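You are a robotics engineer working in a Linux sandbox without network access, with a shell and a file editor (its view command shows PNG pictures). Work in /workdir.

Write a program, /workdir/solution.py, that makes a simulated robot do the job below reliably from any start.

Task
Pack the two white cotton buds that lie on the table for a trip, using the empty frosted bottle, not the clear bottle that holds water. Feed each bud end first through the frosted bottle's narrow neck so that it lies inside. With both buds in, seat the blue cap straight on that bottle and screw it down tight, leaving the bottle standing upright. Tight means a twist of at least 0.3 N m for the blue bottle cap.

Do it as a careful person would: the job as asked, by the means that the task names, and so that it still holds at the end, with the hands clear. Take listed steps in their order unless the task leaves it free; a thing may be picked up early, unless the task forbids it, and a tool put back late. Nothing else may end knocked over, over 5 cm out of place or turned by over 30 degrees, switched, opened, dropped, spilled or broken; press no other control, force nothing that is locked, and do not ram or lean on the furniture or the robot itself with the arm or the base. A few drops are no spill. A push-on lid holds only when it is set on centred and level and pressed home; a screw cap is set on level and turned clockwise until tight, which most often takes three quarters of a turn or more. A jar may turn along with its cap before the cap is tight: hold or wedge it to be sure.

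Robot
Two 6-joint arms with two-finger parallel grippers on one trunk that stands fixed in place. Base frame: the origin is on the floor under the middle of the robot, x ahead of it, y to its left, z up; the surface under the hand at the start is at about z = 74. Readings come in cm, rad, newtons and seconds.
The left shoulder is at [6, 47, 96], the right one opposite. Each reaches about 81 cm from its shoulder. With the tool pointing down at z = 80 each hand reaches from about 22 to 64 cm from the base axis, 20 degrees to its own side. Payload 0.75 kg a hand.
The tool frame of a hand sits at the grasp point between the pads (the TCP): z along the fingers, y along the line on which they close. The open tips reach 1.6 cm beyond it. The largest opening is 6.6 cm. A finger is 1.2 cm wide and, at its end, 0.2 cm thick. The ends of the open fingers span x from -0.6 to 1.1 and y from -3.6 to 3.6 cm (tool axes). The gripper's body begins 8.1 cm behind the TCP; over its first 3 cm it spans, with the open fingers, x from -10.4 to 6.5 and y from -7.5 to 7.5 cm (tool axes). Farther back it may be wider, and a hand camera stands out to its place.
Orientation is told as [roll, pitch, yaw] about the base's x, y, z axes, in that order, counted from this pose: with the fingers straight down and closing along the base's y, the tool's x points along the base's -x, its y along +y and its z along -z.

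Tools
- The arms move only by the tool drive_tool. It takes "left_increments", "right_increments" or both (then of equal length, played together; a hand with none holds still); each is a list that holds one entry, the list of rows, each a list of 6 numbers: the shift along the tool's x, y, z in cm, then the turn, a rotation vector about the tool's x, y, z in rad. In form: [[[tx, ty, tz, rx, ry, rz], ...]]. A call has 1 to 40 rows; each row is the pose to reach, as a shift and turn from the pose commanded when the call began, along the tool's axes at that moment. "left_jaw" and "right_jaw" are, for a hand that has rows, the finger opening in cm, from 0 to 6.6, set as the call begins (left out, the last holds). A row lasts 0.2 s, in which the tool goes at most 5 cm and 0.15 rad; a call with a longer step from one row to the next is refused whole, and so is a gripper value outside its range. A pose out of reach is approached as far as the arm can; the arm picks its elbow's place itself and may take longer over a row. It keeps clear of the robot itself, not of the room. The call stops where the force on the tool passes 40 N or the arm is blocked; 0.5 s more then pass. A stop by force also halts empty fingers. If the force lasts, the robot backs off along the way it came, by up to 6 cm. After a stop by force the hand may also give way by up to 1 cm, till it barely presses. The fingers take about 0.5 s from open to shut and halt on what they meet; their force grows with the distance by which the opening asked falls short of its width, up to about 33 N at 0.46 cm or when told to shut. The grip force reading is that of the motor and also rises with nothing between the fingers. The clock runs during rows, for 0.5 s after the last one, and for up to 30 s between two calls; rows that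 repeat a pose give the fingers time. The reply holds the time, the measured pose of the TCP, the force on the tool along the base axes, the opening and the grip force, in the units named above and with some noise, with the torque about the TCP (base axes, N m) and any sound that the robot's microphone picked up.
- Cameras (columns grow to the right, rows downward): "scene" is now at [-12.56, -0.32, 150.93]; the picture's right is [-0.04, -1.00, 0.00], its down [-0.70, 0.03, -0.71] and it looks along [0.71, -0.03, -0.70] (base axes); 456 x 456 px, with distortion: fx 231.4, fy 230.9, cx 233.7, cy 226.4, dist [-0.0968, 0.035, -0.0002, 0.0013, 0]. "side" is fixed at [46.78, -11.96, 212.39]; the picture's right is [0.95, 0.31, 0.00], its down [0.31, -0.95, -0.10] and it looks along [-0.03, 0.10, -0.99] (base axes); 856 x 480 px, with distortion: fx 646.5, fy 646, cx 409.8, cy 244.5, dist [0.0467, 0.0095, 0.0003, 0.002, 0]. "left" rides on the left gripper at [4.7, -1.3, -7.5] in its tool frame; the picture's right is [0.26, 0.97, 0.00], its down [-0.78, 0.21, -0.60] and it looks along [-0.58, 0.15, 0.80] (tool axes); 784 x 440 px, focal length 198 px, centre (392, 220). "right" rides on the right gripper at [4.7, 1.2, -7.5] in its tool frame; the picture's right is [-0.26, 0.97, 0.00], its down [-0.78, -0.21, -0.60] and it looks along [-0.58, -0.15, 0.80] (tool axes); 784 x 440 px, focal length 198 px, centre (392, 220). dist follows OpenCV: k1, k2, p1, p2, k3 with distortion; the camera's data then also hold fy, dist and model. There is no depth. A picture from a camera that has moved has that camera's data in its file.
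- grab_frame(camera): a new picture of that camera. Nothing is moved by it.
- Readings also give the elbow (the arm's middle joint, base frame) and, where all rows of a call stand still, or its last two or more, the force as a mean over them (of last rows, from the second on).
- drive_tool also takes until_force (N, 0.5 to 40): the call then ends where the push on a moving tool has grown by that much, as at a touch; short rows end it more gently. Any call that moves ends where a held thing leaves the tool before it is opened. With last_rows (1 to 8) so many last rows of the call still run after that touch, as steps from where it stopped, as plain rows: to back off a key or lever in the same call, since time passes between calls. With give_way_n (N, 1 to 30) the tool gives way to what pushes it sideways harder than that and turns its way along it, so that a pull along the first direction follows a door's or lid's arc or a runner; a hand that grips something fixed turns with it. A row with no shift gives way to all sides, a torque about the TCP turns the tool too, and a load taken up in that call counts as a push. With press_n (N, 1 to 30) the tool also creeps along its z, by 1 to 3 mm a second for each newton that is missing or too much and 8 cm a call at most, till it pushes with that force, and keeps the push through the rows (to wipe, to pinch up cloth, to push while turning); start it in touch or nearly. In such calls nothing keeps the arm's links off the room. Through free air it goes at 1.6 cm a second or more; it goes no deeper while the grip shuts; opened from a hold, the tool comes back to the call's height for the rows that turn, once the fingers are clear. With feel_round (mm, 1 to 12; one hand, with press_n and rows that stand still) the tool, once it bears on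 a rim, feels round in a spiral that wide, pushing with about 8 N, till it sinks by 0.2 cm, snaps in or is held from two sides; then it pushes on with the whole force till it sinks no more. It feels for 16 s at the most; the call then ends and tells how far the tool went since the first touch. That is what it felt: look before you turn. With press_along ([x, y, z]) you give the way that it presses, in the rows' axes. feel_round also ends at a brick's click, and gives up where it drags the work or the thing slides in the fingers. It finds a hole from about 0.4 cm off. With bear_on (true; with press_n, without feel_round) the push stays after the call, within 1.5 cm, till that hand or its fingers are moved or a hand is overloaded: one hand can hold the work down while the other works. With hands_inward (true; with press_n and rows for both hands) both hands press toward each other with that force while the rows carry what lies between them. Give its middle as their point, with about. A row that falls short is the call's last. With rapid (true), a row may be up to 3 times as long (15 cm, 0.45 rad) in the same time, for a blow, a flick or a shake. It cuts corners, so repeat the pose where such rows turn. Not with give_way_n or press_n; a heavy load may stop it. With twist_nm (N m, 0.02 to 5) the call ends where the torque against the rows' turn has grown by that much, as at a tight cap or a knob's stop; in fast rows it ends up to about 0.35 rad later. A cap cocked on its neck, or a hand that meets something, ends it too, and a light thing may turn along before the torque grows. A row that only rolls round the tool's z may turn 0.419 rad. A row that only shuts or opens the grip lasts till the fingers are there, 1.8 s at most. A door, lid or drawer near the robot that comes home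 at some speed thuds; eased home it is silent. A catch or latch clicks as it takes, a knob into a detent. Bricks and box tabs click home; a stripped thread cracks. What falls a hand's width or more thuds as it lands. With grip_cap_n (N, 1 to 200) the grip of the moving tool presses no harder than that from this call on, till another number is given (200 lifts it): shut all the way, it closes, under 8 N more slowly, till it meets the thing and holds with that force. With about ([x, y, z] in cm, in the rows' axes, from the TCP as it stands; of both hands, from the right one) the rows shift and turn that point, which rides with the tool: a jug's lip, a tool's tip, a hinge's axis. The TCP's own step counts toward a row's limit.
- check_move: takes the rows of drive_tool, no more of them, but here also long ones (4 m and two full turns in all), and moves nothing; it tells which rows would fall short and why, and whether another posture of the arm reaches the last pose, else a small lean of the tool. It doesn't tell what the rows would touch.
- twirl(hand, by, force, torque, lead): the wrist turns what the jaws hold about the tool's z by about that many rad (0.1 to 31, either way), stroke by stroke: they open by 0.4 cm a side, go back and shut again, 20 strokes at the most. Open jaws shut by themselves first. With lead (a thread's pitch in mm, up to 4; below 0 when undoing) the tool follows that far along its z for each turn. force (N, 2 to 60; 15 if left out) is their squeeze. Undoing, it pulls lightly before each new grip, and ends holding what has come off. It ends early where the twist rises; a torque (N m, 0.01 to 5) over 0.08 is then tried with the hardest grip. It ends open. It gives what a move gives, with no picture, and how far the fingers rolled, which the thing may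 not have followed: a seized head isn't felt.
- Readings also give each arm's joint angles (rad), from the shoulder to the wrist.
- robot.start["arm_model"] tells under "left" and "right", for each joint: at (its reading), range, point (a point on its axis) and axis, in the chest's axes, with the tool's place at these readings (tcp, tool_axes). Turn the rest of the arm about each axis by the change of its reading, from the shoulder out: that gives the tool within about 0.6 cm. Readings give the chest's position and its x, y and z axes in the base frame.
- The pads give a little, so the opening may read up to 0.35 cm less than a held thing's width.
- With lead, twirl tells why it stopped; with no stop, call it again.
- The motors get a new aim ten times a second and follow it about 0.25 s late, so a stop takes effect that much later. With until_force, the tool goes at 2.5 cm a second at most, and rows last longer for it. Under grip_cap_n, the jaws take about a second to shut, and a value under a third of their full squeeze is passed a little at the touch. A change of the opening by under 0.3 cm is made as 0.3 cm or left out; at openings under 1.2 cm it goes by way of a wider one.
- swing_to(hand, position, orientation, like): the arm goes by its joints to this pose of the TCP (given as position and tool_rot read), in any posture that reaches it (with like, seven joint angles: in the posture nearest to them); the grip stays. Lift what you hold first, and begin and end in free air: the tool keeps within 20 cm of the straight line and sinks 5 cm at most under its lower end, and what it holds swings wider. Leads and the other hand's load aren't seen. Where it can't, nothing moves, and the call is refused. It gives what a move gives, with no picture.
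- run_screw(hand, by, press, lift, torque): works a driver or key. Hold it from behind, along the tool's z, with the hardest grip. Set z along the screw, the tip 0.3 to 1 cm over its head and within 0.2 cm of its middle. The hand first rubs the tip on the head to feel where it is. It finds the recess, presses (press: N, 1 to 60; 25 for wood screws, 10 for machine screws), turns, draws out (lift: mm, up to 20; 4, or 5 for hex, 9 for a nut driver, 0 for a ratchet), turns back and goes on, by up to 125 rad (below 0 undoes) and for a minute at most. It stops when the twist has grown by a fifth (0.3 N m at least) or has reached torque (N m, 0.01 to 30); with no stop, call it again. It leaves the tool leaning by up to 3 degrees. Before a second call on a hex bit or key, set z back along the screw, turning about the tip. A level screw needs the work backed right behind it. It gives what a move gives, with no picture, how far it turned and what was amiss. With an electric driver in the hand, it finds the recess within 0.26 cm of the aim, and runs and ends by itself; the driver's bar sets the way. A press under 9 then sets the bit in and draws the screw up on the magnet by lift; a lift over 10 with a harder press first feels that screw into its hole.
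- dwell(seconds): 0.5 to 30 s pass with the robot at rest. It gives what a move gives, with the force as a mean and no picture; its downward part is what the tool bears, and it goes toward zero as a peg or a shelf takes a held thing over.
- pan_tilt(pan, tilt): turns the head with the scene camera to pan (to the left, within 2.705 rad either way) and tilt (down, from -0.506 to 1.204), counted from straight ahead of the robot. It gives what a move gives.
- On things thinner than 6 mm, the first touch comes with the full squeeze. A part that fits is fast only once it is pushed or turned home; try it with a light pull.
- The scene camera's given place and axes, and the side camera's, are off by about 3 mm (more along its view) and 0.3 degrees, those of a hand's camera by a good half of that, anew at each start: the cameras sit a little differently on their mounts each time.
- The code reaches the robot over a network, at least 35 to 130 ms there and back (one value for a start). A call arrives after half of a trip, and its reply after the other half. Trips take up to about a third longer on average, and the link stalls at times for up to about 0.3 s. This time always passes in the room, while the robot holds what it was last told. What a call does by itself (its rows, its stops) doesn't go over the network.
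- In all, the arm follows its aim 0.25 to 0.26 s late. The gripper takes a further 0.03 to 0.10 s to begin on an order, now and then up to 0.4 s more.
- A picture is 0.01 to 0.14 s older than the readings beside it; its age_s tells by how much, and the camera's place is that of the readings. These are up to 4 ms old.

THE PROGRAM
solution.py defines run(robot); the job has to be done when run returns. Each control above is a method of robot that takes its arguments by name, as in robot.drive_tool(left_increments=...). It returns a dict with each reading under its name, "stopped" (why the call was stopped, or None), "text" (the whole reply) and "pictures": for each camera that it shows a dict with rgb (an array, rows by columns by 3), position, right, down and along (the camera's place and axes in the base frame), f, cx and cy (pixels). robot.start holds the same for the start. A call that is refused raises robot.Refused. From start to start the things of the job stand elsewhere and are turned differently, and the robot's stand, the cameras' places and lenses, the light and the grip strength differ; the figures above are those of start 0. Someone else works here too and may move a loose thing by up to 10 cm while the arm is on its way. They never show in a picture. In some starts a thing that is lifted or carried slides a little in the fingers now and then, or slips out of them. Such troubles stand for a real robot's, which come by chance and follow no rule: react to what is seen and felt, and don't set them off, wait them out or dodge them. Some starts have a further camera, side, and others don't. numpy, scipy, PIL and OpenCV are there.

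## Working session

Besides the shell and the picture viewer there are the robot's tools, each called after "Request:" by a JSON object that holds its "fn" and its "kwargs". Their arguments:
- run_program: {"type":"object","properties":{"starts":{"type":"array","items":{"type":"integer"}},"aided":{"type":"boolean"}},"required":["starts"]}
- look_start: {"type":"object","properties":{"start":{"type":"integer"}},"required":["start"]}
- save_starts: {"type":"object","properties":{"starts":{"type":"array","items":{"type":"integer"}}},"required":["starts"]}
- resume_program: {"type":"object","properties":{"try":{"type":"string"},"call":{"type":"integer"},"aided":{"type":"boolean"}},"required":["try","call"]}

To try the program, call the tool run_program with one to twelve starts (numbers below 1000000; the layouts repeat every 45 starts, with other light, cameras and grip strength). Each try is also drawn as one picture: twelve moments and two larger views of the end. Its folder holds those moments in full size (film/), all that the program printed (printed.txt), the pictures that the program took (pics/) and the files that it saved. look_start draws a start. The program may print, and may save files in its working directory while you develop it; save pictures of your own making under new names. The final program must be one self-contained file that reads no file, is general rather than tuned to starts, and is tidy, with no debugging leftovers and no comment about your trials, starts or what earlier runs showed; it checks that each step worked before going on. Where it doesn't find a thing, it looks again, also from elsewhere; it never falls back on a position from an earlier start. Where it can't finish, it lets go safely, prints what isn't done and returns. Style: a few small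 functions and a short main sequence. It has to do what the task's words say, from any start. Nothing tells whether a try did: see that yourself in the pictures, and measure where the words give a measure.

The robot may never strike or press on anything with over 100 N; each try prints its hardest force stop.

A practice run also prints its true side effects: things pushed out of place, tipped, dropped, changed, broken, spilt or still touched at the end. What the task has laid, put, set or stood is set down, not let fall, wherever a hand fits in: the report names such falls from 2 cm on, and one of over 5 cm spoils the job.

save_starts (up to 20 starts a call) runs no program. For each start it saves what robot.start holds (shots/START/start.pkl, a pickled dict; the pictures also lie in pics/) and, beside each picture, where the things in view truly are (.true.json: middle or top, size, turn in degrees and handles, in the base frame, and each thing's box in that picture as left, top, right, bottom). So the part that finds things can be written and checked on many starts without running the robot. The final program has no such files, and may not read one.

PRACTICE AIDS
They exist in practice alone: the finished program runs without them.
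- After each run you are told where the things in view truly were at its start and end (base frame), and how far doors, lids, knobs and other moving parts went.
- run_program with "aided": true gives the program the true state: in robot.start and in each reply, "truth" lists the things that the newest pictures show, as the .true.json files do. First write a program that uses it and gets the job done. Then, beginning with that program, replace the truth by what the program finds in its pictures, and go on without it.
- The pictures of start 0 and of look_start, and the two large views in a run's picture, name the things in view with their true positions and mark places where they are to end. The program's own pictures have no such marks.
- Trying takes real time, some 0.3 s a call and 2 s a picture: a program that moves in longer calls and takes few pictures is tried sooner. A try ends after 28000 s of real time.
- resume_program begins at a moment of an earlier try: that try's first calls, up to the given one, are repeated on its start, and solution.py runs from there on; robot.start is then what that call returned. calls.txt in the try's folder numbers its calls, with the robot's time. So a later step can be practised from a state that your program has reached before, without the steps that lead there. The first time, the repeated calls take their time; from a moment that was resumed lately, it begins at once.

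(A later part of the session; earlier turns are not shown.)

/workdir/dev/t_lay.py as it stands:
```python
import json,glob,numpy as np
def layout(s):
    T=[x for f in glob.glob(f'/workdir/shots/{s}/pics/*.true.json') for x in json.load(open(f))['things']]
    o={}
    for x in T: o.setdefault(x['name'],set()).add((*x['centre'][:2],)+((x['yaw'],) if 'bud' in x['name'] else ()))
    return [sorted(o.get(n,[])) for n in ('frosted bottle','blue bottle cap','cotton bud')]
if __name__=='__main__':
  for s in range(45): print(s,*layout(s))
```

```bash
cd /workdir; for s in 49 64 75 88; do echo == $s; grep -E "STEP|on table|pinched|RESULT" runs/013_start$s/log.txt | cut -c8-110 | head -44; done
```

```text
== 49
#43 STEP (6, 0, 0)
#52 on table [-0.13 -0.02 -0.12] [0.3, -0.2, 5.6]
#53 on table [ 0.15  0.   -0.46] [-6.8, 7.5, 6.0]
#54 on table [ 0.23 -0.11 -0.48] [2.4, -0.9, 12.8]
#57 on table [ 0.25 -0.12 -0.48] [3.8, -1.0, 11.3]
#59 pinched [ 0.27 -0.12 -0.45] 0.42 8.1
#77 RESULT (6, 0, 0) ok 0.42 0.38 F6.8
#77 STEP (6, 0.3, 0)
#86 on table [ 0.06 -0.03 -0.07] [-6.8, 6.3, 5.6]
#87 on table [ 0.11 -0.12 -0.16] [-5.7, 5.8, 13.5]
#90 on table [ 0.08 -0.01 -0.36] [2.7, -0.4, 11.0]
#91 on table [ 0.09 -0.02 -0.36] [3.1, 1.0, 18.1]
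#93 pinched [ 0.14 -0.06 -0.29] 0.38 7.4
#114 RESULT (6, 0.3, 0) ok 0.38 0.38 F6.2
#114 STEP (3, 0, 0)
#124 on table [ 0.06 -0.06 -0.12] [2.0, -0.1, 5.4]
#125 on table [ 0.01 -0.   -0.49] [1.8, -2.2, 5.6]
#126 on table [ 0.01  0.01 -0.53] [-12.0, 12.0, 16.3]
#129 on table [ 0.02 -0.05 -0.52] [-4.1, 3.4, 15.2]
#131 pinched [ 0.03 -0.04 -0.48] 0.45 4.1
#148 RESULT (3, 0, 0) ok 0.45 0.42 F3.7
#148 STEP (6, 0.42, 0)
#157 on table [0.06 0.02 0.  ] [-7.2, 7.6, 11.1]
#158 on table [ 0.08 -0.   -0.01] [-7.6, 9.9, 18.7]
#161 on table [ 0.11  0.03 -0.26] [-7.9, 5.2, 5.9]
#162 on table [ 0.14 -0.03 -0.27] [-7.4, 8.7, 15.8]
#164 pinched [ 0.22 -0.06 -0.22] 0.38 13.5
#183 RESULT (6, 0.42, 0) ld thing left the tool
#183 STEP (200, 0, 0)
#194 on table [-0.13  0.14 -0.2 ] [0.7, 1.3, 4.6]
#195 on table [-0.02  0.02 -0.5 ] [-6.1, 7.1, 5.8]
#196 on table [-0.01 -0.   -0.51] [-8.2, 8.1, 15.4]
#199 on table [ 0.05 -0.04 -0.53] [-11.2, 11.3, 13.5]
#201 pinched [ 0.09 -0.08 -0.51] 0.38 30.8
#219 RESULT (200, 0, 0) ok 0.38 0.35 F31.1
#219 STEP (6, 0, 0.6)
#228 on table [ 0.05  0.02 -0.08] [2.6, -1.2, 4.0]
#229 on table [ 0.01 -0.02 -0.27] [-12.0, 12.1, 8.7]
#230 on table [ 0.02 -0.04 -0.28] [-14.3, 11.8, 10.2]
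#233 on table [ 0.08 -0.06 -0.28] [-12.3, 10.7, 10.9]
#235 pinched [ 0.11 -0.06 -0.25] 0.45 7.0
#257 RESULT (6, 0, 0.6) ok 0.45 0.45 F7.1
#257 STEP (12, 0, 0)
#266 on table [ 0.    0.02 -0.12] [-5.7, 6.4, 5.4]
== 64
#43 STEP (6, 0, 0)
#52 on table [-0.17  0.01  0.05] [-15.1, 4.9, 13.4]
#53 on table [-0.14 -0.01  0.05] [-16.1, 4.6, 18.8]
#56 on table [ 0.02 -0.08  0.04] [-12.4, 1.1, 16.8]
#58 pinched [ 0.05 -0.09  0.05] 0.42 8.4
#76 RESULT (6, 0, 0) ok 0.42 0.41 F7.3
#76 STEP (6, 0.3, 0)
#90 RESULT (6, 0.3, 0) e from after the stop)
#90 STEP (3, 0, 0)
#99 on table [-0.13  0.19 -0.02] [-7.3, 5.1, 14.1]
#100 on table [-0.12  0.18 -0.02] [-13.9, 12.3, 19.4]
#103 on table [ 0.06  0.02 -0.03] [-14.7, 11.5, 16.9]
#105 pinched [ 0.06  0.06 -0.03] 0.48 3.5
#123 RESULT (3, 0, 0) ok 0.48 0.42 F2.1
#123 STEP (6, 0.42, 0)
#139 RESULT (6, 0.42, 0) e from after the stop)
#139 STEP (200, 0, 0)
#151 on table [ 0.   -0.1  -0.01] [5.2, -3.8, 5.7]
#152 on table [ 0.01 -0.09 -0.02] [0.6, -0.8, 16.1]
#155 on table [ 0.05 -0.01 -0.03] [-14.3, 13.5, 16.9]
#157 pinched [ 0.03  0.01 -0.03] 0.37 30.9
#174 RESULT (200, 0, 0) ok 0.37 0.37 F30.9
#174 STEP (6, 0, 0.6)
#189 on table [ 0.35 -0.03  0.27] [15.0, -7.8, 11.7]
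#192 on table [0.44 0.01 0.28] [12.3, -3.6, 10.8]
#194 pinched [0.43 0.03 0.28] 0.42 8.5
#214 RESULT (6, 0, 0.6) ok 0.42 0.42 F7.9
#214 STEP (12, 0, 0)
#227 on table [ 0.05 -0.03 -0.04] [4.5, -3.6, 11.9]
#228 on table [ 0.05 -0.05 -0.03] [-1.0, 0.1, 21.5]
#231 on table [ 0.16 -0.03 -0.02] [5.5, -1.0, 17.8]
#233 pinched [ 0.16 -0.04 -0.02] 0.41 13.5
#251 RESULT (12, 0, 0) ok 0.41 0.37 F12.0
#251 STEP (6, 0.3, 0.5)
#260 on table [0.53 0.25 0.61] [13.4, 0.6, 20.7]
#263 on table [0.49 0.27 0.46] [0.8, 7.6, 16.2]
#265 pinched [0.47 0.36 0.45] 0.42 5.8
#282 RESULT (6, 0.3, 0.5) ok 0.42 0.41 F4.5
#282 STEP (6, 0, 0)
#291 on table [-0.05  0.09 -0.03] [-4.7, 2.1, 9.8]
#292 on table [-0.04  0.07 -0.03] [-10.5, 7.4, 16.9]
#295 on table [ 0.04  0.04 -0.04] [-7.2, 7.3, 18.8]
#297 pinched [ 0.02  0.08 -0.03] 0.42 8.0
#314 RESULT (6, 0, 0) ok 0.42 0.42 F8.1
== 75
#43 STEP (6, 0, 0)
#52 on table [0.13 0.03 0.22] [0.6, 1.1, 13.3]
#55 on table [0.16 0.01 0.23] [-7.1, 3.6, 10.5]
#57 pinched [0.19 0.02 0.31] 0.44 7.8
#74 RESULT (6, 0, 0) ok 0.41 0.41 F4.9
#74 STEP (6, 0.3, 0)
#84 on table [-0.11 -0.25  0.51] [-9.5, 8.9, 18.6]
#87 on table [-0.09 -0.22  0.31] [-0.7, -5.1, 16.6]
#89 pinched [-0.05 -0.29  0.38] 0.4 6.0
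#107 RESULT (6, 0.3, 0) ld thing left the tool
#107 STEP (3, 0, 0)
#117 on table [-0.07  0.12  0.19] [-3.0, 1.5, 15.7]
#120 on table [0.11 0.08 0.2 ] [-6.5, 3.6, 12.8]
#122 pinched [0.13 0.06 0.25] 0.0 15.9
#126 RESULT (3, 0, 0) id not shut on the bud
#126 STEP (6, 0.42, 0)
#136 on table [0.29 0.42 0.72] [-7.2, 8.3, 26.7]
#139 on table [0.31 0.42 0.51] [-10.8, 7.7, 19.5]
#141 pinched [0.47 0.4  0.67] 0.0 13.0
#145 RESULT (6, 0.42, 0) id not shut on the bud
#145 STEP (200, 0, 0)
#155 on table [0.06 0.   0.21] [-11.3, 2.4, 14.9]
#158 on table [ 0.14 -0.02  0.18] [0.2, 1.5, 15.5]
#160 pinched [ 0.14 -0.06  0.26] 0.38 22.3
#177 RESULT (200, 0, 0) ok 0.38 0.35 F22.9
#177 STEP (6, 0, 0.6)
#187 on table [ 0.4  -0.03  0.43] [15.6, -2.4, 12.1]
#190 on table [ 0.42 -0.02  0.45] [17.2, -2.6, 12.9]
#192 pinched [ 0.42 -0.06  0.51] 0.44 7.4
#214 RESULT (6, 0, 0.6) d not get to its place
#214 STEP (12, 0, 0)
#224 on table [-0.02 -0.03  0.18] [-2.8, 0.1, 18.2]
#227 on table [ 0.09 -0.02  0.19] [-0.9, 1.5, 16.9]
#229 pinched [ 0.13 -0.05  0.23] 0.41 11.8
#247 RESULT (12, 0, 0) ok 0.41 0.38 F11.2
#247 STEP (6, 0.3, 0.5)
#265 RESULT (6, 0.3, 0.5) e from after the stop)
#265 STEP (6, 0, 0)
#275 on table [ 0.09 -0.04  0.19] [-2.5, -0.5, 15.9]
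#278 on table [ 0.18 -0.02  0.2 ] [4.9, -1.3, 16.3]
#280 pinched [0.18 0.06 0.25] 0.44 7.5
#297 RESULT (6, 0, 0) ok 0.41 0.41 F6.5
== 88
#43 STEP (6, 0, 0)
#52 on table [-0.12  0.06  0.26] [-9.0, 9.7, 18.2]
#55 on table [-0.05 -0.1   0.24] [-10.9, 12.8, 16.5]
#57 pinched [-0.04 -0.16  0.27] 0.0 17.5
#61 RESULT (6, 0, 0) id not shut on the bud
#61 STEP (6, 0.3, 0)
#70 on table [0.05 0.08 0.64] [-17.6, 18.2, 24.4]
#73 on table [0.01 0.04 0.45] [-17.9, 16.4, 18.4]
#75 pinched [-0.    0.04  0.49] 0.39 8.0
#85 RESULT (6, 0.3, 0) ld thing left the tool
#85 STEP (3, 0, 0)
#98 on table [ 0.04 -0.07  0.29] [-8.7, 17.9, 12.1]
#101 on table [ 0.08 -0.1   0.29] [-4.4, 7.9, 10.0]
#103 pinched [ 0.05 -0.13  0.33] 0.47 4.6
#122 RESULT (3, 0, 0) ok 0.47 0.47 F4.2
#122 STEP (6, 0.42, 0)
#135 on table [ 0.36 -0.11  0.77] [4.5, -3.7, 17.2]
#138 on table [ 0.44 -0.14  0.55] [-2.9, 11.2, 11.9]
#140 pinched [ 0.54 -0.09  0.74] 0.0 16.0
#144 RESULT (6, 0.42, 0) id not shut on the bud
#144 STEP (200, 0, 0)
#157 on table [-0.03 -0.08  0.3 ] [-7.8, 17.9, 12.1]
#160 on table [ 0.02 -0.05  0.29] [-1.3, 1.9, 11.1]
#162 pinched [ 0.07 -0.05  0.28] 0.36 31.7
#179 RESULT (200, 0, 0) ok 0.36 0.34 F31.0
#179 STEP (6, 0, 0.6)
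#191 on table [0.36 0.32 0.48] [-11.5, 24.3, 22.9]
#194 on table [0.54 0.18 0.5 ] [-9.9, 22.9, 23.5]
#196 pinched [0.49 0.17 0.51] 0.44 7.1
#218 RESULT (6, 0, 0.6) ok 0.44 0.42 F6.5
#218 STEP (12, 0, 0)
#230 on table [0.11 0.01 0.29] [0.3, 0.0, 12.7]
#233 on table [ 0.17 -0.2   0.3 ] [-0.7, 4.9, 8.1]
#235 pinched [ 0.19 -0.23  0.31] 0.42 13.5
#253 RESULT (12, 0, 0) ok 0.42 0.39 F11.5
#253 STEP (6, 0.3, 0.5)
#264 RESULT (6, 0.3, 0.5) ll short: out of reach
#264 STEP (6, 0, 0)
#273 on table [0.1  0.01 0.26] [1.6, -1.6, 12.2]
#276 on table [ 0.15 -0.13  0.29] [-1.8, 7.5, 9.7]
#278 pinched [ 0.23 -0.08  0.34] 0.47 4.4
#299 RESULT (6, 0, 0) ok 0.47 0.39 F7.6
```

```bash
cd /workdir/dev; cat parts/p4.py; cat lib.py
```

```text
# ---------------------------------------------------------------- finding things

def outline(shape, eye):
    """The points of an upright round thing that lie on its outline from eye, and their normals."""
    knots, radii = np.array(shape, float).T
    heights = np.union1d(knots, np.arange(knots[0], knots[-1], 0.4))
    radii = np.interp(heights, knots, radii)
    normals = np.tile(heading(np.linspace(0, 2 * np.pi, 90, endpoint=False)), (len(heights), 1, 1))
    points = normals * radii[:, None, None] + heights[:, None, None] * UP
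    rays = points - eye
    passing = eye[:2] + rays[..., None, :2] * ((heights - eye[2]) / (rays[..., 2:] - 1e-9))[..., None]
    depth = (radii - length(passing)).max(-1)
    on_it = (depth < 0.004) | ((depth < 0.05) & (depth <= np.roll(depth, 1, 1)) & (depth <= np.roll(depth, -1, 1)))
    return points[on_it], normals[on_it]


def outline_scores(view, image, shape, places, full):
    """How well the image shows the shape's outline, for each place where it may stand."""
    rays = view.eye - places
    rings, scores = np.round(np.log(length(rays[:, :2]) + 8) / 0.05), np.zeros(len(places))
    for ring in np.unique(rings):
        chosen = rings == ring
        eye = np.array([length(rays[chosen, :2]).mean(), 0, rays[chosen, 2].mean()])
        points, normals = outline(shape, eye)
        few = np.linspace(0, len(points) - 1, 70).astype(int)
        turns = turn(bearing(rays[chosen])[:, None] * UP)
        width = max(0.55, 1.6 * length(eye) / view.focal[0])
        inner, outer = (view.project(places[chosen, None] + (points + w * normals)[few] @ turns.transpose(0, 2, 1))
                        for w in (-width, width))
        seen = lookup(view.open, inner) * lookup(view.open, outer)
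        contrast = np.clip((lookup(image, inner) - lookup(image, outer)) / full, -1, 1)
        scores[chosen] = (contrast * seen).sum(1) / np.maximum(seen.sum(1), 0.6 * len(few))
    return scores


def edges(view, image, shape, frame, reach, least):
    """Where the image falls off along the normals of the shape's outline, within reach cm."""
    points, normals = outline(shape, carry(np.linalg.inv(frame), view.eye))
    middle = view.project(carry(frame, points))
    along = view.project(carry(frame, points + 0.02 * np.cross(UP, normals))) - middle
    across = along[:, ::-1] * [1, -1] / length(along)[:, None]
    across *= np.sign(((view.project(carry(frame, points + 0.02 * normals)) - middle) * across).sum(1))[:, None]
    span = max(3.0, reach / view.pixel_size(frame[:3, 3] + points.mean(0)))
    offsets = np.arange(-span - 2, span + 2, 0.25)
    pixels = middle[:, None] + offsets[:, None] * across[:, None]
    profile = ndimage.gaussian_filter1d(lookup(image, pixels), 3, axis=1)
    fall = (profile[:, :-12] - profile[:, 12:]) * (ndimage.minimum_filter1d(lookup(view.open, pixels), 13)[:, 6:-6] > 0.99)
    best, strength = fall.argmax(1), fall.max(1)
    peak = np.clip(fall - 0.7 * strength[:, None], 0, None) * (abs(np.arange(fall.shape[1]) - best[:, None]) < 10)
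    offset = peak @ offsets[6:-6] / (peak.sum(1) + 1e-9)
    good = (strength > least) & (best > 1) & (best < fall.shape[1] - 2)
    return points[good], (middle + offset[:, None] * across)[good], across[good], len(points)


def fit_outline(view, image, shape, frame, free, least, reaches=(0.9, 0.4, 0.2)):
    """Fit a round thing's pose to its edges; free lists which of its shifts and turns may change.

    Gives the pose and the share of the outline that was found where it should be."""
    def changed(values):
        change = np.zeros(6)
        change[free] = values[:-1]
        return frame @ pose(change[:3], turn(change[3:] / 10))

    def misfit(values):
        return ((view.project(carry(changed(values), points)) - pixels) * across).sum(1) + values[-1]

    for reach in reaches:
        points, pixels, across, sought = edges(view, image, shape, frame, reach, least)
        if len(points) < 8:
            return frame, 0.0
        values = np.zeros(len(free) + 1)
        for scale in (2.0, 0.6):
            values = least_squares(lambda v: np.r_[misfit(v), 0.3 * v[:-1], 2 * v[-1]], values,
                                   loss="cauchy", f_scale=scale).x
        share = (abs(misfit(values)) < 1.0).sum() / sought
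        frame = changed(values)
    return frame, share


def peaks(scores, size, least, most):
    """The indices of the highest local maxima of an array, best first."""
    tops = np.argwhere((scores == ndimage.maximum_filter(scores, size)) & (scores > least))
    return sorted(map(tuple, tops), key=lambda index: -scores[index])[:most]


def around(point, radius):
    return AREA if point is None else (point[0] - radius, point[0] + radius, point[1] - radius, point[1] + radius)


def find_round(view, image, shape, area, full, least):
    """Places on the table where the shape's outline shows, with their scores, best first."""
    grid = table_grid(0.6, area)
    scores = outline_scores(view, image, shape, grid.reshape(-1, 3), full).reshape(grid.shape[:2])
    return [(grid[index], scores[index]) for index in peaks(scores, 7, least, 3)]


def find_bottle(view, near=None, radius=13):
    """Where the frosted bottle stands, or None. Its size and its milky wall tell it from the others."""
    for place, _ in find_round(view, view.pale, BOTTLE, around(near, radius), 0.25, 0.5):
        frame, share = fit_outline(view, view.pale, BOTTLE, pose(place), [0, 1], 0.1)
        wall = carry(frame, [[x, y, z] for x in (-1, 1) for y in (-1, 1) for z in range(1, 12)])
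        seen = view.sample(view.open, wall) > 0.99
        note("bottle?", place, _, frame[:3, 3], share, seen.any() and np.percentile(view.sample(view.pale, wall)[seen], 20))  # DBG
        mark(view, "bottle", carry(frame, outline(BOTTLE, view.eye - frame[:3, 3])[0]))  # DBG
        if share > 0.4 and seen.any() and np.percentile(view.sample(view.pale, wall)[seen], 20) > 0.5:
            return frame[:3, 3]
    return None


def find_cap(view, near=None, radius=13):
    """The pose of the blue cap on the table, or None."""
    for place, _ in find_round(view, view.blue, CAP, around(near, radius), 0.7, 0.4):
        frame, share = fit_outline(view, view.blue, CAP, pose(place), [0, 1], 0.2)
        top = carry(frame, [[x, y, CAP_HEIGHT] for x in (-0.7, 0, 0.7) for y in (-0.7, 0, 0.7)])
        note("cap?", place, _, frame[:3, 3], share, np.median(view.sample(view.blue, top)))  # DBG
        mark(view, "cap", carry(frame, outline(CAP, view.eye - frame[:3, 3])[0]))  # DBG
        if share > 0.4 and np.median(view.sample(view.blue, top)) > 0.04:
            return frame
    return None


def find_cap_on(view, bottle):
    """The height of the lower edge of a cap on the bottle and whether it sits straight; None for a bare neck."""
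    patch = bottle + [[x, y, 0] for x in (-0.6, 0, 0.6) for y in (-0.6, 0, 0.6)]
    top, wall = (np.median(view.sample(view.blue, patch + z * UP)) for z in (RIM + 0.3, 11))
    frame, share = fit_outline(view, view.blue, CAP, pose(bottle + (RIM - 1.1) * UP), [2], 0.1, (0.6, 0.3))
    note("cap on?", top - wall, frame[2, 3] - TABLE, share)  # DBG
    return (frame[2, 3] - TABLE, share > 0.7) if top - wall > 0.19 else None


def ridge_scores(image, valid, step, width, angle):
    """How much each place looks like the middle of a bright rod of a bud's length at this angle."""
    margin, (rows, columns) = int(7 / step), image.shape
    image, valid = np.pad(image, margin), np.pad(valid, margin)

    def box(source, along, across, size):
        offsets = (np.linspace(-size / 2, size / 2, 9) + along)[:, None] * heading(angle)[:2]
        offsets = np.round((offsets + across * heading(angle + np.pi / 2)[:2]) / step).astype(int) + margin
        return sum(source[i:i + rows, j:j + columns] for i, j in offsets) / 9

    def ridge(along, size):
        return box(image, along, 0, size) - np.maximum(*(box(image, along, w, size) for w in (-width, width)))

    body = np.min([ridge(along, 1.7) for along in (-2.55, -0.85, 0.85, 2.55)], 0)
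    beyond = np.maximum(ridge(-5.4, 1.5), ridge(5.4, 1.5)).clip(0)
    beside = np.minimum(*(box(valid, 0, w, 7) for w in (-width - 0.5, width + 0.5)))
    return (body - 0.7 * beyond) * (beside > 0.55)


def trace_rod(view, image, middle, along, across, size):
    """The middle, direction and length of a bright rod that lies near the given one, in the same plane."""
    s = np.arange(-size / 2 - 1.8, size / 2 + 1.8, 0.05)
    t = np.arange(-1, 1.001, 0.05) * max(0.6, 3 * view.pixel_size(middle))
    for _ in range(3):
        strip = view.sample(image, middle + s[:, None, None] * along + t[:, None] * across)
        strip = ndimage.gaussian_filter1d(strip, 2, axis=0)
        ridge = (strip - np.maximum(strip[:, :4].mean(1), strip[:, -4:].mean(1))[:, None]).clip(0)
        strength = ridge.max(1)
        inside = np.flatnonzero(strength > 0.45 * np.median(strength[abs(s) < size / 2]))
        runs = np.split(inside, np.flatnonzero(np.diff(inside) > 8) + 1)
        run = max(runs, key=len)
        if len(run) < 20:
            break
        weight = (ridge - 0.4 * strength[:, None]).clip(0)[run]
        slope, offset = np.polyfit(s[run], weight @ t / (weight.sum(1) + 1e-9), 1, w=np.sqrt(strength[run]))
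        centre = s[run[[0, -1]]].mean()
        middle = middle + centre * along + (offset + slope * centre) * across
        along, across = (along + slope * across) / np.hypot(1, slope), (across - slope * along) / np.hypot(1, slope)
    return middle, along, 0.05 * len(run)


def find_buds(view, near=None, radius=13):
    """The poses of the cotton buds on the table, clearest first, with x along them."""
    step = 0.15
    grid, angles = table_grid(step, around(near, radius + 4), BUD_AXIS), np.arange(48) * np.pi / 48
    seen, width = view.sample(view.open, grid), max(0.7, 2.2 * view.pixel_size(grid.mean((0, 1))))
    image, wood = blur(view.sample(view.white, grid) * seen, 0.8), view.sample(view.wood, grid)
    scores = np.array([ridge_scores(image, np.maximum(wood, 0.7 - seen), step, width, a) for a in angles])
    best, buds = scores.max(0), []
    for index in peaks(best, 15, 0.15, 6):
        angle = angles[scores[:, index[0], index[1]].argmax()]
        middle, along, size = trace_rod(view, view.white, grid[index], heading(angle), heading(angle + np.pi / 2), BUD_LENGTH)
        note("bud?", middle, along, best[index], size)  # DBG
        coarse = view.pixel_size(middle) > 0.25
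        fits = abs(size - BUD_LENGTH) < 1.0 and (coarse or best[index] > 0.24)
        if coarse and not fits and best[index] > 0.19:
            middle, fits = grid[index], True
        if fits and all(length(middle - bud[:3, 3]) > 2.5 for bud in buds):
            buds.append(pose(middle, turn(bearing(along) * UP)))
    return buds


def thin_changes(view, before):
    """How strongly each pixel shows something thin that was not in the picture before."""
    change = (128 + (view.rgb.astype(int) - before.rgb) // 2).astype(np.uint8)
    return blur(length(change.astype(np.float32) - cv2.medianBlur(change, 15)), 0.7) / 30


def find_held_bud(view, image, tool, along, axis, play):
    """The free end and the direction, in the tool's frame, of the bud in the fingers.

    The bud is sought up to play rad from along, turned about the given axis of the tool."""
    across = np.cross(np.eye(3)[axis], along)
    across /= length(across)
    angle, offset = (a.reshape(-1, 1) for a in np.meshgrid(np.arange(-play, play, 0.015), np.arange(-2, 2, 0.03) * play))
    ways, sides = np.cos(angle) * along + np.sin(angle) * across, np.cos(angle) * across - np.sin(angle) * along
    lines = (PINCH + offset * across)[:, None] + np.linspace(1.4, 4.0, 20)[:, None] * ways[:, None]
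    on, left, right = (view.sample(image, carry(tool, lines + w * sides[:, None])) for w in (0, -0.45, 0.45))
    scores = np.percentile(on - np.maximum(left, right), 25, axis=1)
    best = scores.argmax()
    middle, way, size = trace_rod(view, image, carry(tool, lines[best, 13]),
                                  tool[:3, :3] @ ways[best], tool[:3, :3] @ sides[best], 4.6)
    note("held?", scores[best], angle[best], offset[best], size, carry(np.linalg.inv(tool), middle + way * size / 2), way @ tool[:3, :3])  # DBG
    mark(view, "held", [middle + way * size / 2, middle - way * size / 2, carry(tool, PINCH)])  # DBG
    if scores[best] < 0.12 or size < 2.5:
        raise Trouble("the bud is not seen in the fingers")
    return carry(np.linalg.inv(tool), middle + way * size / 2), way @ tool[:3, :3]


def find_held_cap(view):
    """The middle of the held cap's lower edge, in the tool's frame."""
    usual = view.tool @ pose([0, 0, CAP_GRIP], DOWN)
    frame, share = max((fit_outline(view, view.tint, CAP, usual @ pose([x, 0, 0]), [0, 1], 0.04, (0.4, 0.2, 0.1))
                        for x in (-0.4, 0, 0.4)), key=lambda fit: fit[1])
    note("held cap", (np.linalg.inv(usual) @ frame)[:3, 3], share)  # DBG
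    mark(view, "cap", carry(frame, outline(CAP, carry(np.linalg.inv(frame), view.eye))[0]))  # DBG
    if share < 0.3:
        raise Trouble("the cap is not seen in the fingers")
    return carry(np.linalg.inv(view.tool), frame[:3, 3])


def find_ring(view, bottle):
    """The place on the table under the blue ring of the bottle's neck, seen from above."""
    blue = blur(np.clip(view.blue, -0.4, 0.6), 0.8)
    image = blue - cv2.morphologyEx(blue, cv2.MORPH_OPEN, np.ones((9, 9), np.uint8))
    grid = table_grid(0.08, around(bottle, 2.0))
    circle = 1.66 * heading(np.linspace(0, 2 * np.pi, 40)) + RING[1][0] * UP
    scores = np.minimum(view.sample(image, grid[..., None, :] + circle), 0.1).mean(-1)
    start = pose(grid[np.unravel_index(scores.argmax(), scores.shape)])
    frame, share = fit_outline(view, image, RING, start, [0, 1], 0.03, (0.2, 0.15))
    note("ring", start[:3, 3], scores.max(), frame[:3, 3], share)  # DBG
    mark(view, "ring", carry(frame, outline(RING, view.eye - frame[:3, 3])[0]))  # DBG
    if share < 0.45:
        raise Trouble("the bottle's neck is not seen")
    return frame[:3, 3]


def find_ring_under(view, bottle, cap):
    """The same place, from the arc of the ring that shows beside the cap held just over it."""
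    middle = carry(view.tool, cap)
    view.hide(middle + outline([(z, r + 0.08) for z, r in CAP], view.eye - middle)[0])
    frame, share = fit_outline(view, view.tint, RING, pose(bottle), [0, 1], 0.03, (0.35, 0.2, 0.1))
    note("ring under", frame[:3, 3] - bottle, share)  # DBG
    mark(view, "ring", carry(frame, outline(RING, view.eye - frame[:3, 3])[0]))  # DBG
    return frame[:3, 3] if share > 0.2 else bottle


import pickle,sys,time,types,glob,json
exec(''.join(open(f'/workdir/dev/parts/p{i}.py').read() for i in (1,2,3,4,5,6)))
np.set_printoptions(suppress=True,linewidth=220,precision=2)
VERBOSE=[False]
def note(*a):
    if VERBOSE[0]: print(*[round(float(x),3) if isinstance(x,(float,np.floating)) else x for x in a])
def mark(*a): pass
def keep(*a): pass
def picture(*a): pass
def loadview(path):
    path=path.rsplit('.',1)[0]; d=pickle.load(open(path+'.pkl','rb')); rgb=cv2.imread(path+'.png')[...,::-1]
    v=View(dict(rgb=rgb,right=[1,0,0],down=[0,1,0],along=[0,0,1],position=[0,0,0],f=1,cx=0,cy=0)); v.__dict__.update(d)
    v.open=np.unpackbits(d['open'])[:rgb.shape[0]*rgb.shape[1]].reshape(rgb.shape[:2]).astype(np.float32); return v
def fakecell(s=0):
    return Cell(types.SimpleNamespace(start=pickle.load(open(f'/workdir/shots/{s%45}/start.pkl','rb'))))
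```

```bash
cd /workdir/dev; cat moves.py; OMP_NUM_THREADS=1 timeout 500 python moves.py 2>&1 | cut -c1-160 | head -50; cat t_dry.py
```

```text
import sys,glob,pickle,re,numpy as np
for r in sorted(sum((glob.glob('/workdir/runs/'+a) for a in sys.argv[1:]),[])):
    try: L=pickle.load(open(r+'/log.pkl','rb'))
    except Exception: continue
    last={}; out=[]
    for i,(n,k,rep) in enumerate(L):
        t=rep.get('truth'); t=t.get('things') if isinstance(t,dict) else t
        if n!='grab_frame' or not t: continue
        cur={}
        for x in t:
            if x['name'] in("cotton bud","frosted bottle","blue bottle cap"): cur.setdefault(x['name'],[]).append(np.array(x['centre']))
        for nm,cs in cur.items():
            for c in cs:
                known=last.setdefault(nm,[])
                if c[2]>(83 if 'fro' in nm else 75.2): continue
                if all(np.linalg.norm(c-k_)>1.0 for k_ in known):
                    if i>5:
                        d=[np.linalg.norm(np.array(rep[h+'_position'])-c) for h in('left','right')] if 'left_position' in rep else None
                        out.append(f"{nm[:6]}->{c[:2]} t{rep.get('clock')} #{i+1}")
                    known.append(c)
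    print(r.split('/')[-1],out)
from lib import *
from t_lay import layout
def fake(cell):
    L=cell.link; L.readings=dict(L.readings); L.worst=np.zeros(4)
    def put(arm,q):
        T=arm.chain(q)[2]; L.readings.update({arm.name+'_joint angles':np.insert(q,2,0),arm.name+'_position':T[:3,3],arm.name+'_tool_rot':Rotation.from_matrix(T[:3,:3]@DOWN).as_euler('xyz')})
    def drive(arm,rows,jaw=None,**o):
        Q=[arm.aimed]+rows; P=[arm.chain(q)[2] for q in Q]
        g=np.max([gap(a,b) for a,b in zip(P,P[1:])],0); lim=max((JOINT_LOW-Q).max(),(Q-JOINT_HIGH).max())
        L.worst=np.maximum(L.worst,[*g,abs(np.diff(Q,axis=0)).max(),lim]); arm.aimed=rows[-1]; put(arm,rows[-1]-arm.slack(rows[-1])[0])
    def swing(arm,goal):
        q=arm.solve(goal); put(arm,q); arm.aimed=q+arm.slack(q)[0]; arm.adrift=False
    Arm.drive,Arm.swing=drive,swing
rng=np.random.default_rng(0)
for s in range(45):
    c=fakecell(s); fake(c); b=c.bottle=np.array([*layout(s)[0][0],74.]); arm=c.right if 38<c.right.distance(b)<75 else c.left
    arm.error[:6]=np.radians([1,.5,.4,3,3,3.5])*rng.normal(size=6)*.7
    arm.swing(arm.polar(0,28,38)); arm.travel(side_grip(arm,b,6.5)); arm.line(side_grip(arm,b),.7); arm.line(shifted(side_grip(arm,b),1.6*UP),.5)
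    for p in ([45,-15,74.],[34.5,-2,74.],b): arm.line(shifted(side_grip(arm,np.array(p)),1.6*UP),1.2)
    e=gap(arm.pose,shifted(side_grip(arm,b),1.6*UP)); arm.line(arm.pose@pose([0,0,-6.5]),1); arm.park(); w=c.link.worst
    if w[0]>4.9 or w[1]>.135 or w[2]>.22 or w[3]>.05 or e[0]>.3: print(s,b[:2],arm.name,w,np.array(e))
```

```bash
cd /workdir/dev; OMP_NUM_THREADS=1 timeout 500 python moves.py '00[89]_*' '01[012]_*' 2>&1 | sed -e "s/cotton/bud/g; s/froste/B/g; s/blue b/C/g; s/'//g" | cut -c1-230 | head -70; python t_lay.py | cut -c1-120
```

```text
008_start0 [C->[ 50.8 -18. ] tNone #10, B->[39.8 -6.8] tNone #70, bud->[51.8 24.3] tNone #83, bud->[57.2  3.5] tNone #165]
008_start12 [C->[ 31. -13.] tNone #10]
008_start19 [C->[35.  -2.2] tNone #7, B->[ 48.4 -12.9] tNone #68]
008_start27 [C->[ 29.9 -13. ] tNone #10]
008_start33 [C->[31.5 -8. ] tNone #7, B->[ 47.2 -12.6] tNone #69, bud->[46.9 26.5] tNone #97]
008_start7 [bud->[37.6 12.6] tNone #174]
009_start0 [C->[ 50.8 -18. ] tNone #10, B->[40.2 -6. ] tNone #71, bud->[52.9 17. ] tNone #144, bud->[50.7 19.4] tNone #161, bud->[44.9 -4.3] tNone #264, B->[34.7 -0.5] tNone #315]
009_start12 [C->[ 31. -13.] tNone #10, bud->[31.8 20.3] tNone #119, B->[ 45.2 -17.5] tNone #184]
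009_start27 [C->[ 29.9 -13. ] tNone #10, B->[ 45.9 -17. ] tNone #77]
009_start33 [C->[31.5 -8. ] tNone #7, B->[ 47.2 -12.1] tNone #80, bud->[47.5 21.8] tNone #88]
010_start0 [C->[ 50.8 -18. ] tNone #10, B->[33.9 -5.2] tNone #72, bud->[46.7 21.8] tNone #137]
010_start12 [C->[ 31. -13.] tNone #10, B->[34.2 -1.2] tNone #152]
010_start27 [C->[ 29.9 -13. ] tNone #10, B->[ 46.3 -14.1] tNone #71]
010_start33 [C->[31.5 -8. ] tNone #7, B->[ 46.9 -12.6] tNone #71, bud->[45.5 27.8] tNone #78]
011_start1 [C->[ 53.4 -18. ] tNone #10, B->[ 45.5 -13.7] tNone #72, bud->[63.1 -0.8] tNone #86]
011_start16 [C->[ 54.6 -18. ] tNone #10, B->[38.  -4.6] tNone #73]
011_start2 [C->[49.7 -8. ] tNone #7, B->[34.4 -3.3] tNone #72]
011_start20 [C->[ 40.8 -13. ] tNone #10, B->[34.4 -1.7] tNone #72, B->[34.7 -0.5] tNone #580, B->[34.2  0.5] tNone #593]
011_start21 [C->[40.  1.] tNone #7, B->[ 46.8 -13.7] tNone #71, bud->[30.8 -8.7] tNone #97, B->[ 45.8 -14.2] tNone #280, B->[ 44.  -13.7] tNone #349, B->[ 42.4 -13.6] tNone #383]
011_start24 [B->[44.6 -9.8] tNone #71, bud->[39.4 -4.2] tNone #89]
011_start25 [C->[ 53.5 -13. ] tNone #10, B->[37.9 -3.9] tNone #72, bud->[45.8 13.2] tNone #92]
011_start36 [C->[40.  -1.4] tNone #7, B->[ 42.3 -17.2] tNone #71, bud->[ 50. -13.] tNone #90]
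011_start4 [C->[ 31.2 -13. ] tNone #10, B->[34.4 -1.4] tNone #144, B->[34.   0.4] tNone #225]
011_start40 [C->[35. -2.] tNone #7]
011_start42 []
011_start8 [B->[ 42.3 -16.8] tNone #68]
012_start106 [C->[ 54.6 -18. ] tNone #10, B->[37.6 -4.2] tNone #68, bud->[48.2 -0.2] tNone #243, bud->[48.4 -1.3] tNone #262, B->[34.3 -7.9] tNone #292]
012_start45 [C->[ 50.8 -18. ] tNone #10, B->[39.8 -6.8] tNone #71, bud->[48.  11.3] tNone #78, bud->[43.7 -1.9] tNone #165, B->[ 35.9 -14.8] tNone #192]
012_start46 [C->[ 53.4 -18. ] tNone #10, B->[40.9 -8.5] tNone #68, bud->[59.4  7.1] tNone #183]
012_start47 [C->[49.7 -8. ] tNone #7, B->[34.3 -3.6] tNone #69, C->[ 49.1 -13.6] tNone #182]
012_start49 [C->[ 31.2 -13. ] tNone #10, bud->[ 41.  -11.6] tNone #64, bud->[46.6 17. ] tNone #87, bud->[48.2 14.3] tNone #108, B->[33.7 -2. ] tNone #176]
012_start65 [C->[ 40.8 -13. ] tNone #10, B->[33.7 -2.6] tNone #69, B->[33.1 -1.5] tNone #238]
012_start66 [C->[40.  1.] tNone #7, B->[ 47.  -13.3] tNone #69, bud->[40.  22.6] tNone #76, bud->[44.9 18.9] tNone #146, C->[33.9 -0.7] tNone #216]
012_start70 [C->[ 53.5 -13. ] tNone #10, B->[38.7 -5.7] tNone #70, bud->[43.3 10.8] tNone #90, C->[ 51.4 -18.4] tNone #223]
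012_start72 [C->[ 29.9 -13. ] tNone #10, B->[ 47.2 -13.1] tNone #71]
012_start85 [C->[35. -2.] tNone #7, B->[ 46.7 -12.9] tNone #68, B->[ 46.  -11.9] tNone #232]
012_start87 [B->[ 38.7 -18.5] tNone #67, bud->[21.   8.7] tNone #74]
012_start88 [C->[ 26.5 -13. ] tNone #10, bud->[32.6 -3.3] tNone #78, bud->[22.8 18.9] tNone #102, bud->[31.9  0.9] tNone #158]
0 [(62.5, -16.5)] [(50.8, -18.0)] [(48.7, -3.8, 92.0), (53.5, 16.1, 40.0)]
1 [(49.0, -9.7)] [(53.4, -18.0)] [(54.5, -0.5, 122.0), (58.2, 8.7, -145.0)]
2 [(54.3, 4.9)] [(49.7, -8.0)] [(42.1, 10.6, 109.0), (63.4, 27.8, -83.0)]
3 [(55.9, -2.8)] [(40.0, -14.3)] [(31.8, 18.3, 93.0), (45.0, -4.3, 40.0)]
4 [(40.0, -15.4)] [(31.2, -13.0)] [(30.8, 20.7, 158.0), (46.2, 15.2, 118.0)]
5 [(52.8, 1.4)] [(35.0, -3.4)] [(48.8, 28.3, 142.0), (49.2, 19.2, 78.0)]
6 [(51.4, 7.5)] [(36.9, -13.0)] [(29.2, 18.2, 129.0), (39.9, 10.3, -44.0)]
7 [(48.8, -16.6)] [(35.0, -26.0)] [(35.9, 11.9, -59.0), (48.2, -2.4, -111.0)]
8 [(30.9, -9.2)] [(27.6, -23.0)] [(25.9, 6.7, 94.0), (31.8, 16.2, 89.0)]
9 [(52.2, 0.8)] [(35.0, -0.6)] [(47.4, 25.3, 83.0), (51.0, 36.4, 76.0)]
10 [(44.3, -0.5)] [(25.4, -8.0)] [(34.0, 21.2, 70.0), (34.9, 12.4, 161.0)]
11 [(48.6, 2.0)] [(35.0, -5.7)] [(44.3, 19.3, -165.0), (48.8, 34.1, -100.0)]
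12 [(39.8, -9.4)] [(31.0, -13.0)] [(31.1, 19.2, -28.0), (33.4, 11.9, -96.0)]
13 [(50.5, -4.8)] [(40.0, -9.0)] [(31.8, 29.5, -37.0), (39.4, 7.9, 148.0)]
14 [(33.2, 1.0)] [(24.3, -13.0)] [(33.1, 13.0, -23.0), (33.3, 19.4, -147.0)]
15 [(40.7, 8.5)] [(35.0, -3.4)] [(44.8, 19.0, -148.0), (48.3, 24.9, -18.0)]
16 [(68.6, -17.0)] [] [(54.4, -2.8, -171.0), (59.1, 4.9, -5.0)]
17 [(44.6, -16.7)] [(35.0, -25.1)] [(28.1, -13.1, -142.0), (30.7, 5.1, 99.0)]
18 [(63.3, -6.6)] [] [(40.0, 10.5, 124.0), (49.3, -5.1, 120.0)]
19 [(37.3, 4.7)] [] [(31.0, 24.7, -10.0), (37.1, 33.9, -151.0)]
20 [(38.7, 5.5)] [(40.8, -13.0)] [(35.3, 22.0, -18.0), (47.3, 7.5, 172.0)]
21 [(46.5, 2.4)] [(40.0, 1.0)] [(47.2, 28.6, -152.0), (53.7, 15.6, -88.0)]
22 [(56.2, -6.3)] [(46.8, -13.0)] [(44.4, 20.3, 130.0), (48.1, 13.2, -156.0)]
23 [(50.8, -10.2)] [(35.0, -20.3)] [(33.0, -0.7, 170.0), (34.6, 22.2, -114.0)]
24 [(43.8, -21.7)] [(35.0, -27.1)] [(29.2, -15.0, -148.0), (44.8, 8.1, -71.0)]
25 [(61.0, -10.7)] [] [(51.6, 21.8, -72.0), (61.1, 10.1, 114.0)]
26 [(35.0, 10.2)] [] [(31.4, 24.1, -159.0), (41.6, 28.4, 144.0)]
27 [(26.0, -3.5)] [(29.9, -13.0)] [(30.7, 20.6, 51.0), (42.9, 7.9, 117.0)]
28 [(37.2, -10.9)] [(35.0, -30.4)] [(27.0, 1.2, -170.0), (44.3, -6.0, 89.0)]
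29 [(44.7, 1.6)] [(40.0, -7.8)] [(29.7, 6.1, -33.0), (44.7, 20.2, 150.0)]
30 [(50.9, 2.4)] [(35.0, -3.3)] [(32.5, 18.4, 127.0), (45.0, 35.7, -14.0)]
31 [(48.1, 8.2)] [(31.1, -13.0)] [(35.0, -0.1, 124.0), (42.9, 28.5, 28.0)]
32 [(43.7, 2.5)] [(35.0, -2.6)] [(30.8, 22.3, 77.0), (40.9, 33.0, -93.0)]
33 [(40.8, 7.2)] [(31.5, -8.0)] [(35.8, 17.0, 91.0), (39.3, 26.9, 150.0)]
34 [(51.8, 8.0)] [] [(32.8, 35.4, 24.0), (50.4, 24.0, -47.0)]
35 [(48.1, -13.3)] [(36.4, -13.0)] [(36.6, 14.3, 82.0), (44.2, 9.3, 97.0)]
36 [(51.4, 10.3)] [(40.0, -1.4)] [(33.5, 35.3, 24.0), (34.9, 12.2, 84.0)]
37 [(47.7, -3.8)] [(44.1, -16.7)] [(29.7, 16.7, 43.0), (42.9, 5.4, -32.0)]
38 [(41.2, 10.6)] [] [(31.3, 19.7, 42.0), (34.6, 40.6, -121.0)]
39 [(30.7, -4.0)] [(32.6, -18.0)] [(42.7, 23.6, 99.0), (44.9, 8.3, -68.0)]
40 [(30.0, 13.1)] [(35.0, -2.0)] [(45.0, 35.7, -39.0), (47.9, 13.4, 85.0)]
41 [(49.2, -3.0)] [(31.5, -18.0)] [(26.3, 16.5, -151.0), (29.4, 6.3, 40.0)]
42 [(31.5, -13.9)] [(35.0, -31.2)] [(25.3, 1.0, 158.0), (40.0, -7.3, -125.0)]
43 [(38.0, -14.6)] [(26.5, -13.0)] [(26.3, 17.1, 0.0), (27.4, 7.1, 72.0)]
44 [(41.8, -3.6)] [(35.0, -12.5)] [(32.4, 11.3, -124.0), (40.4, 27.7, -146.0)]
```

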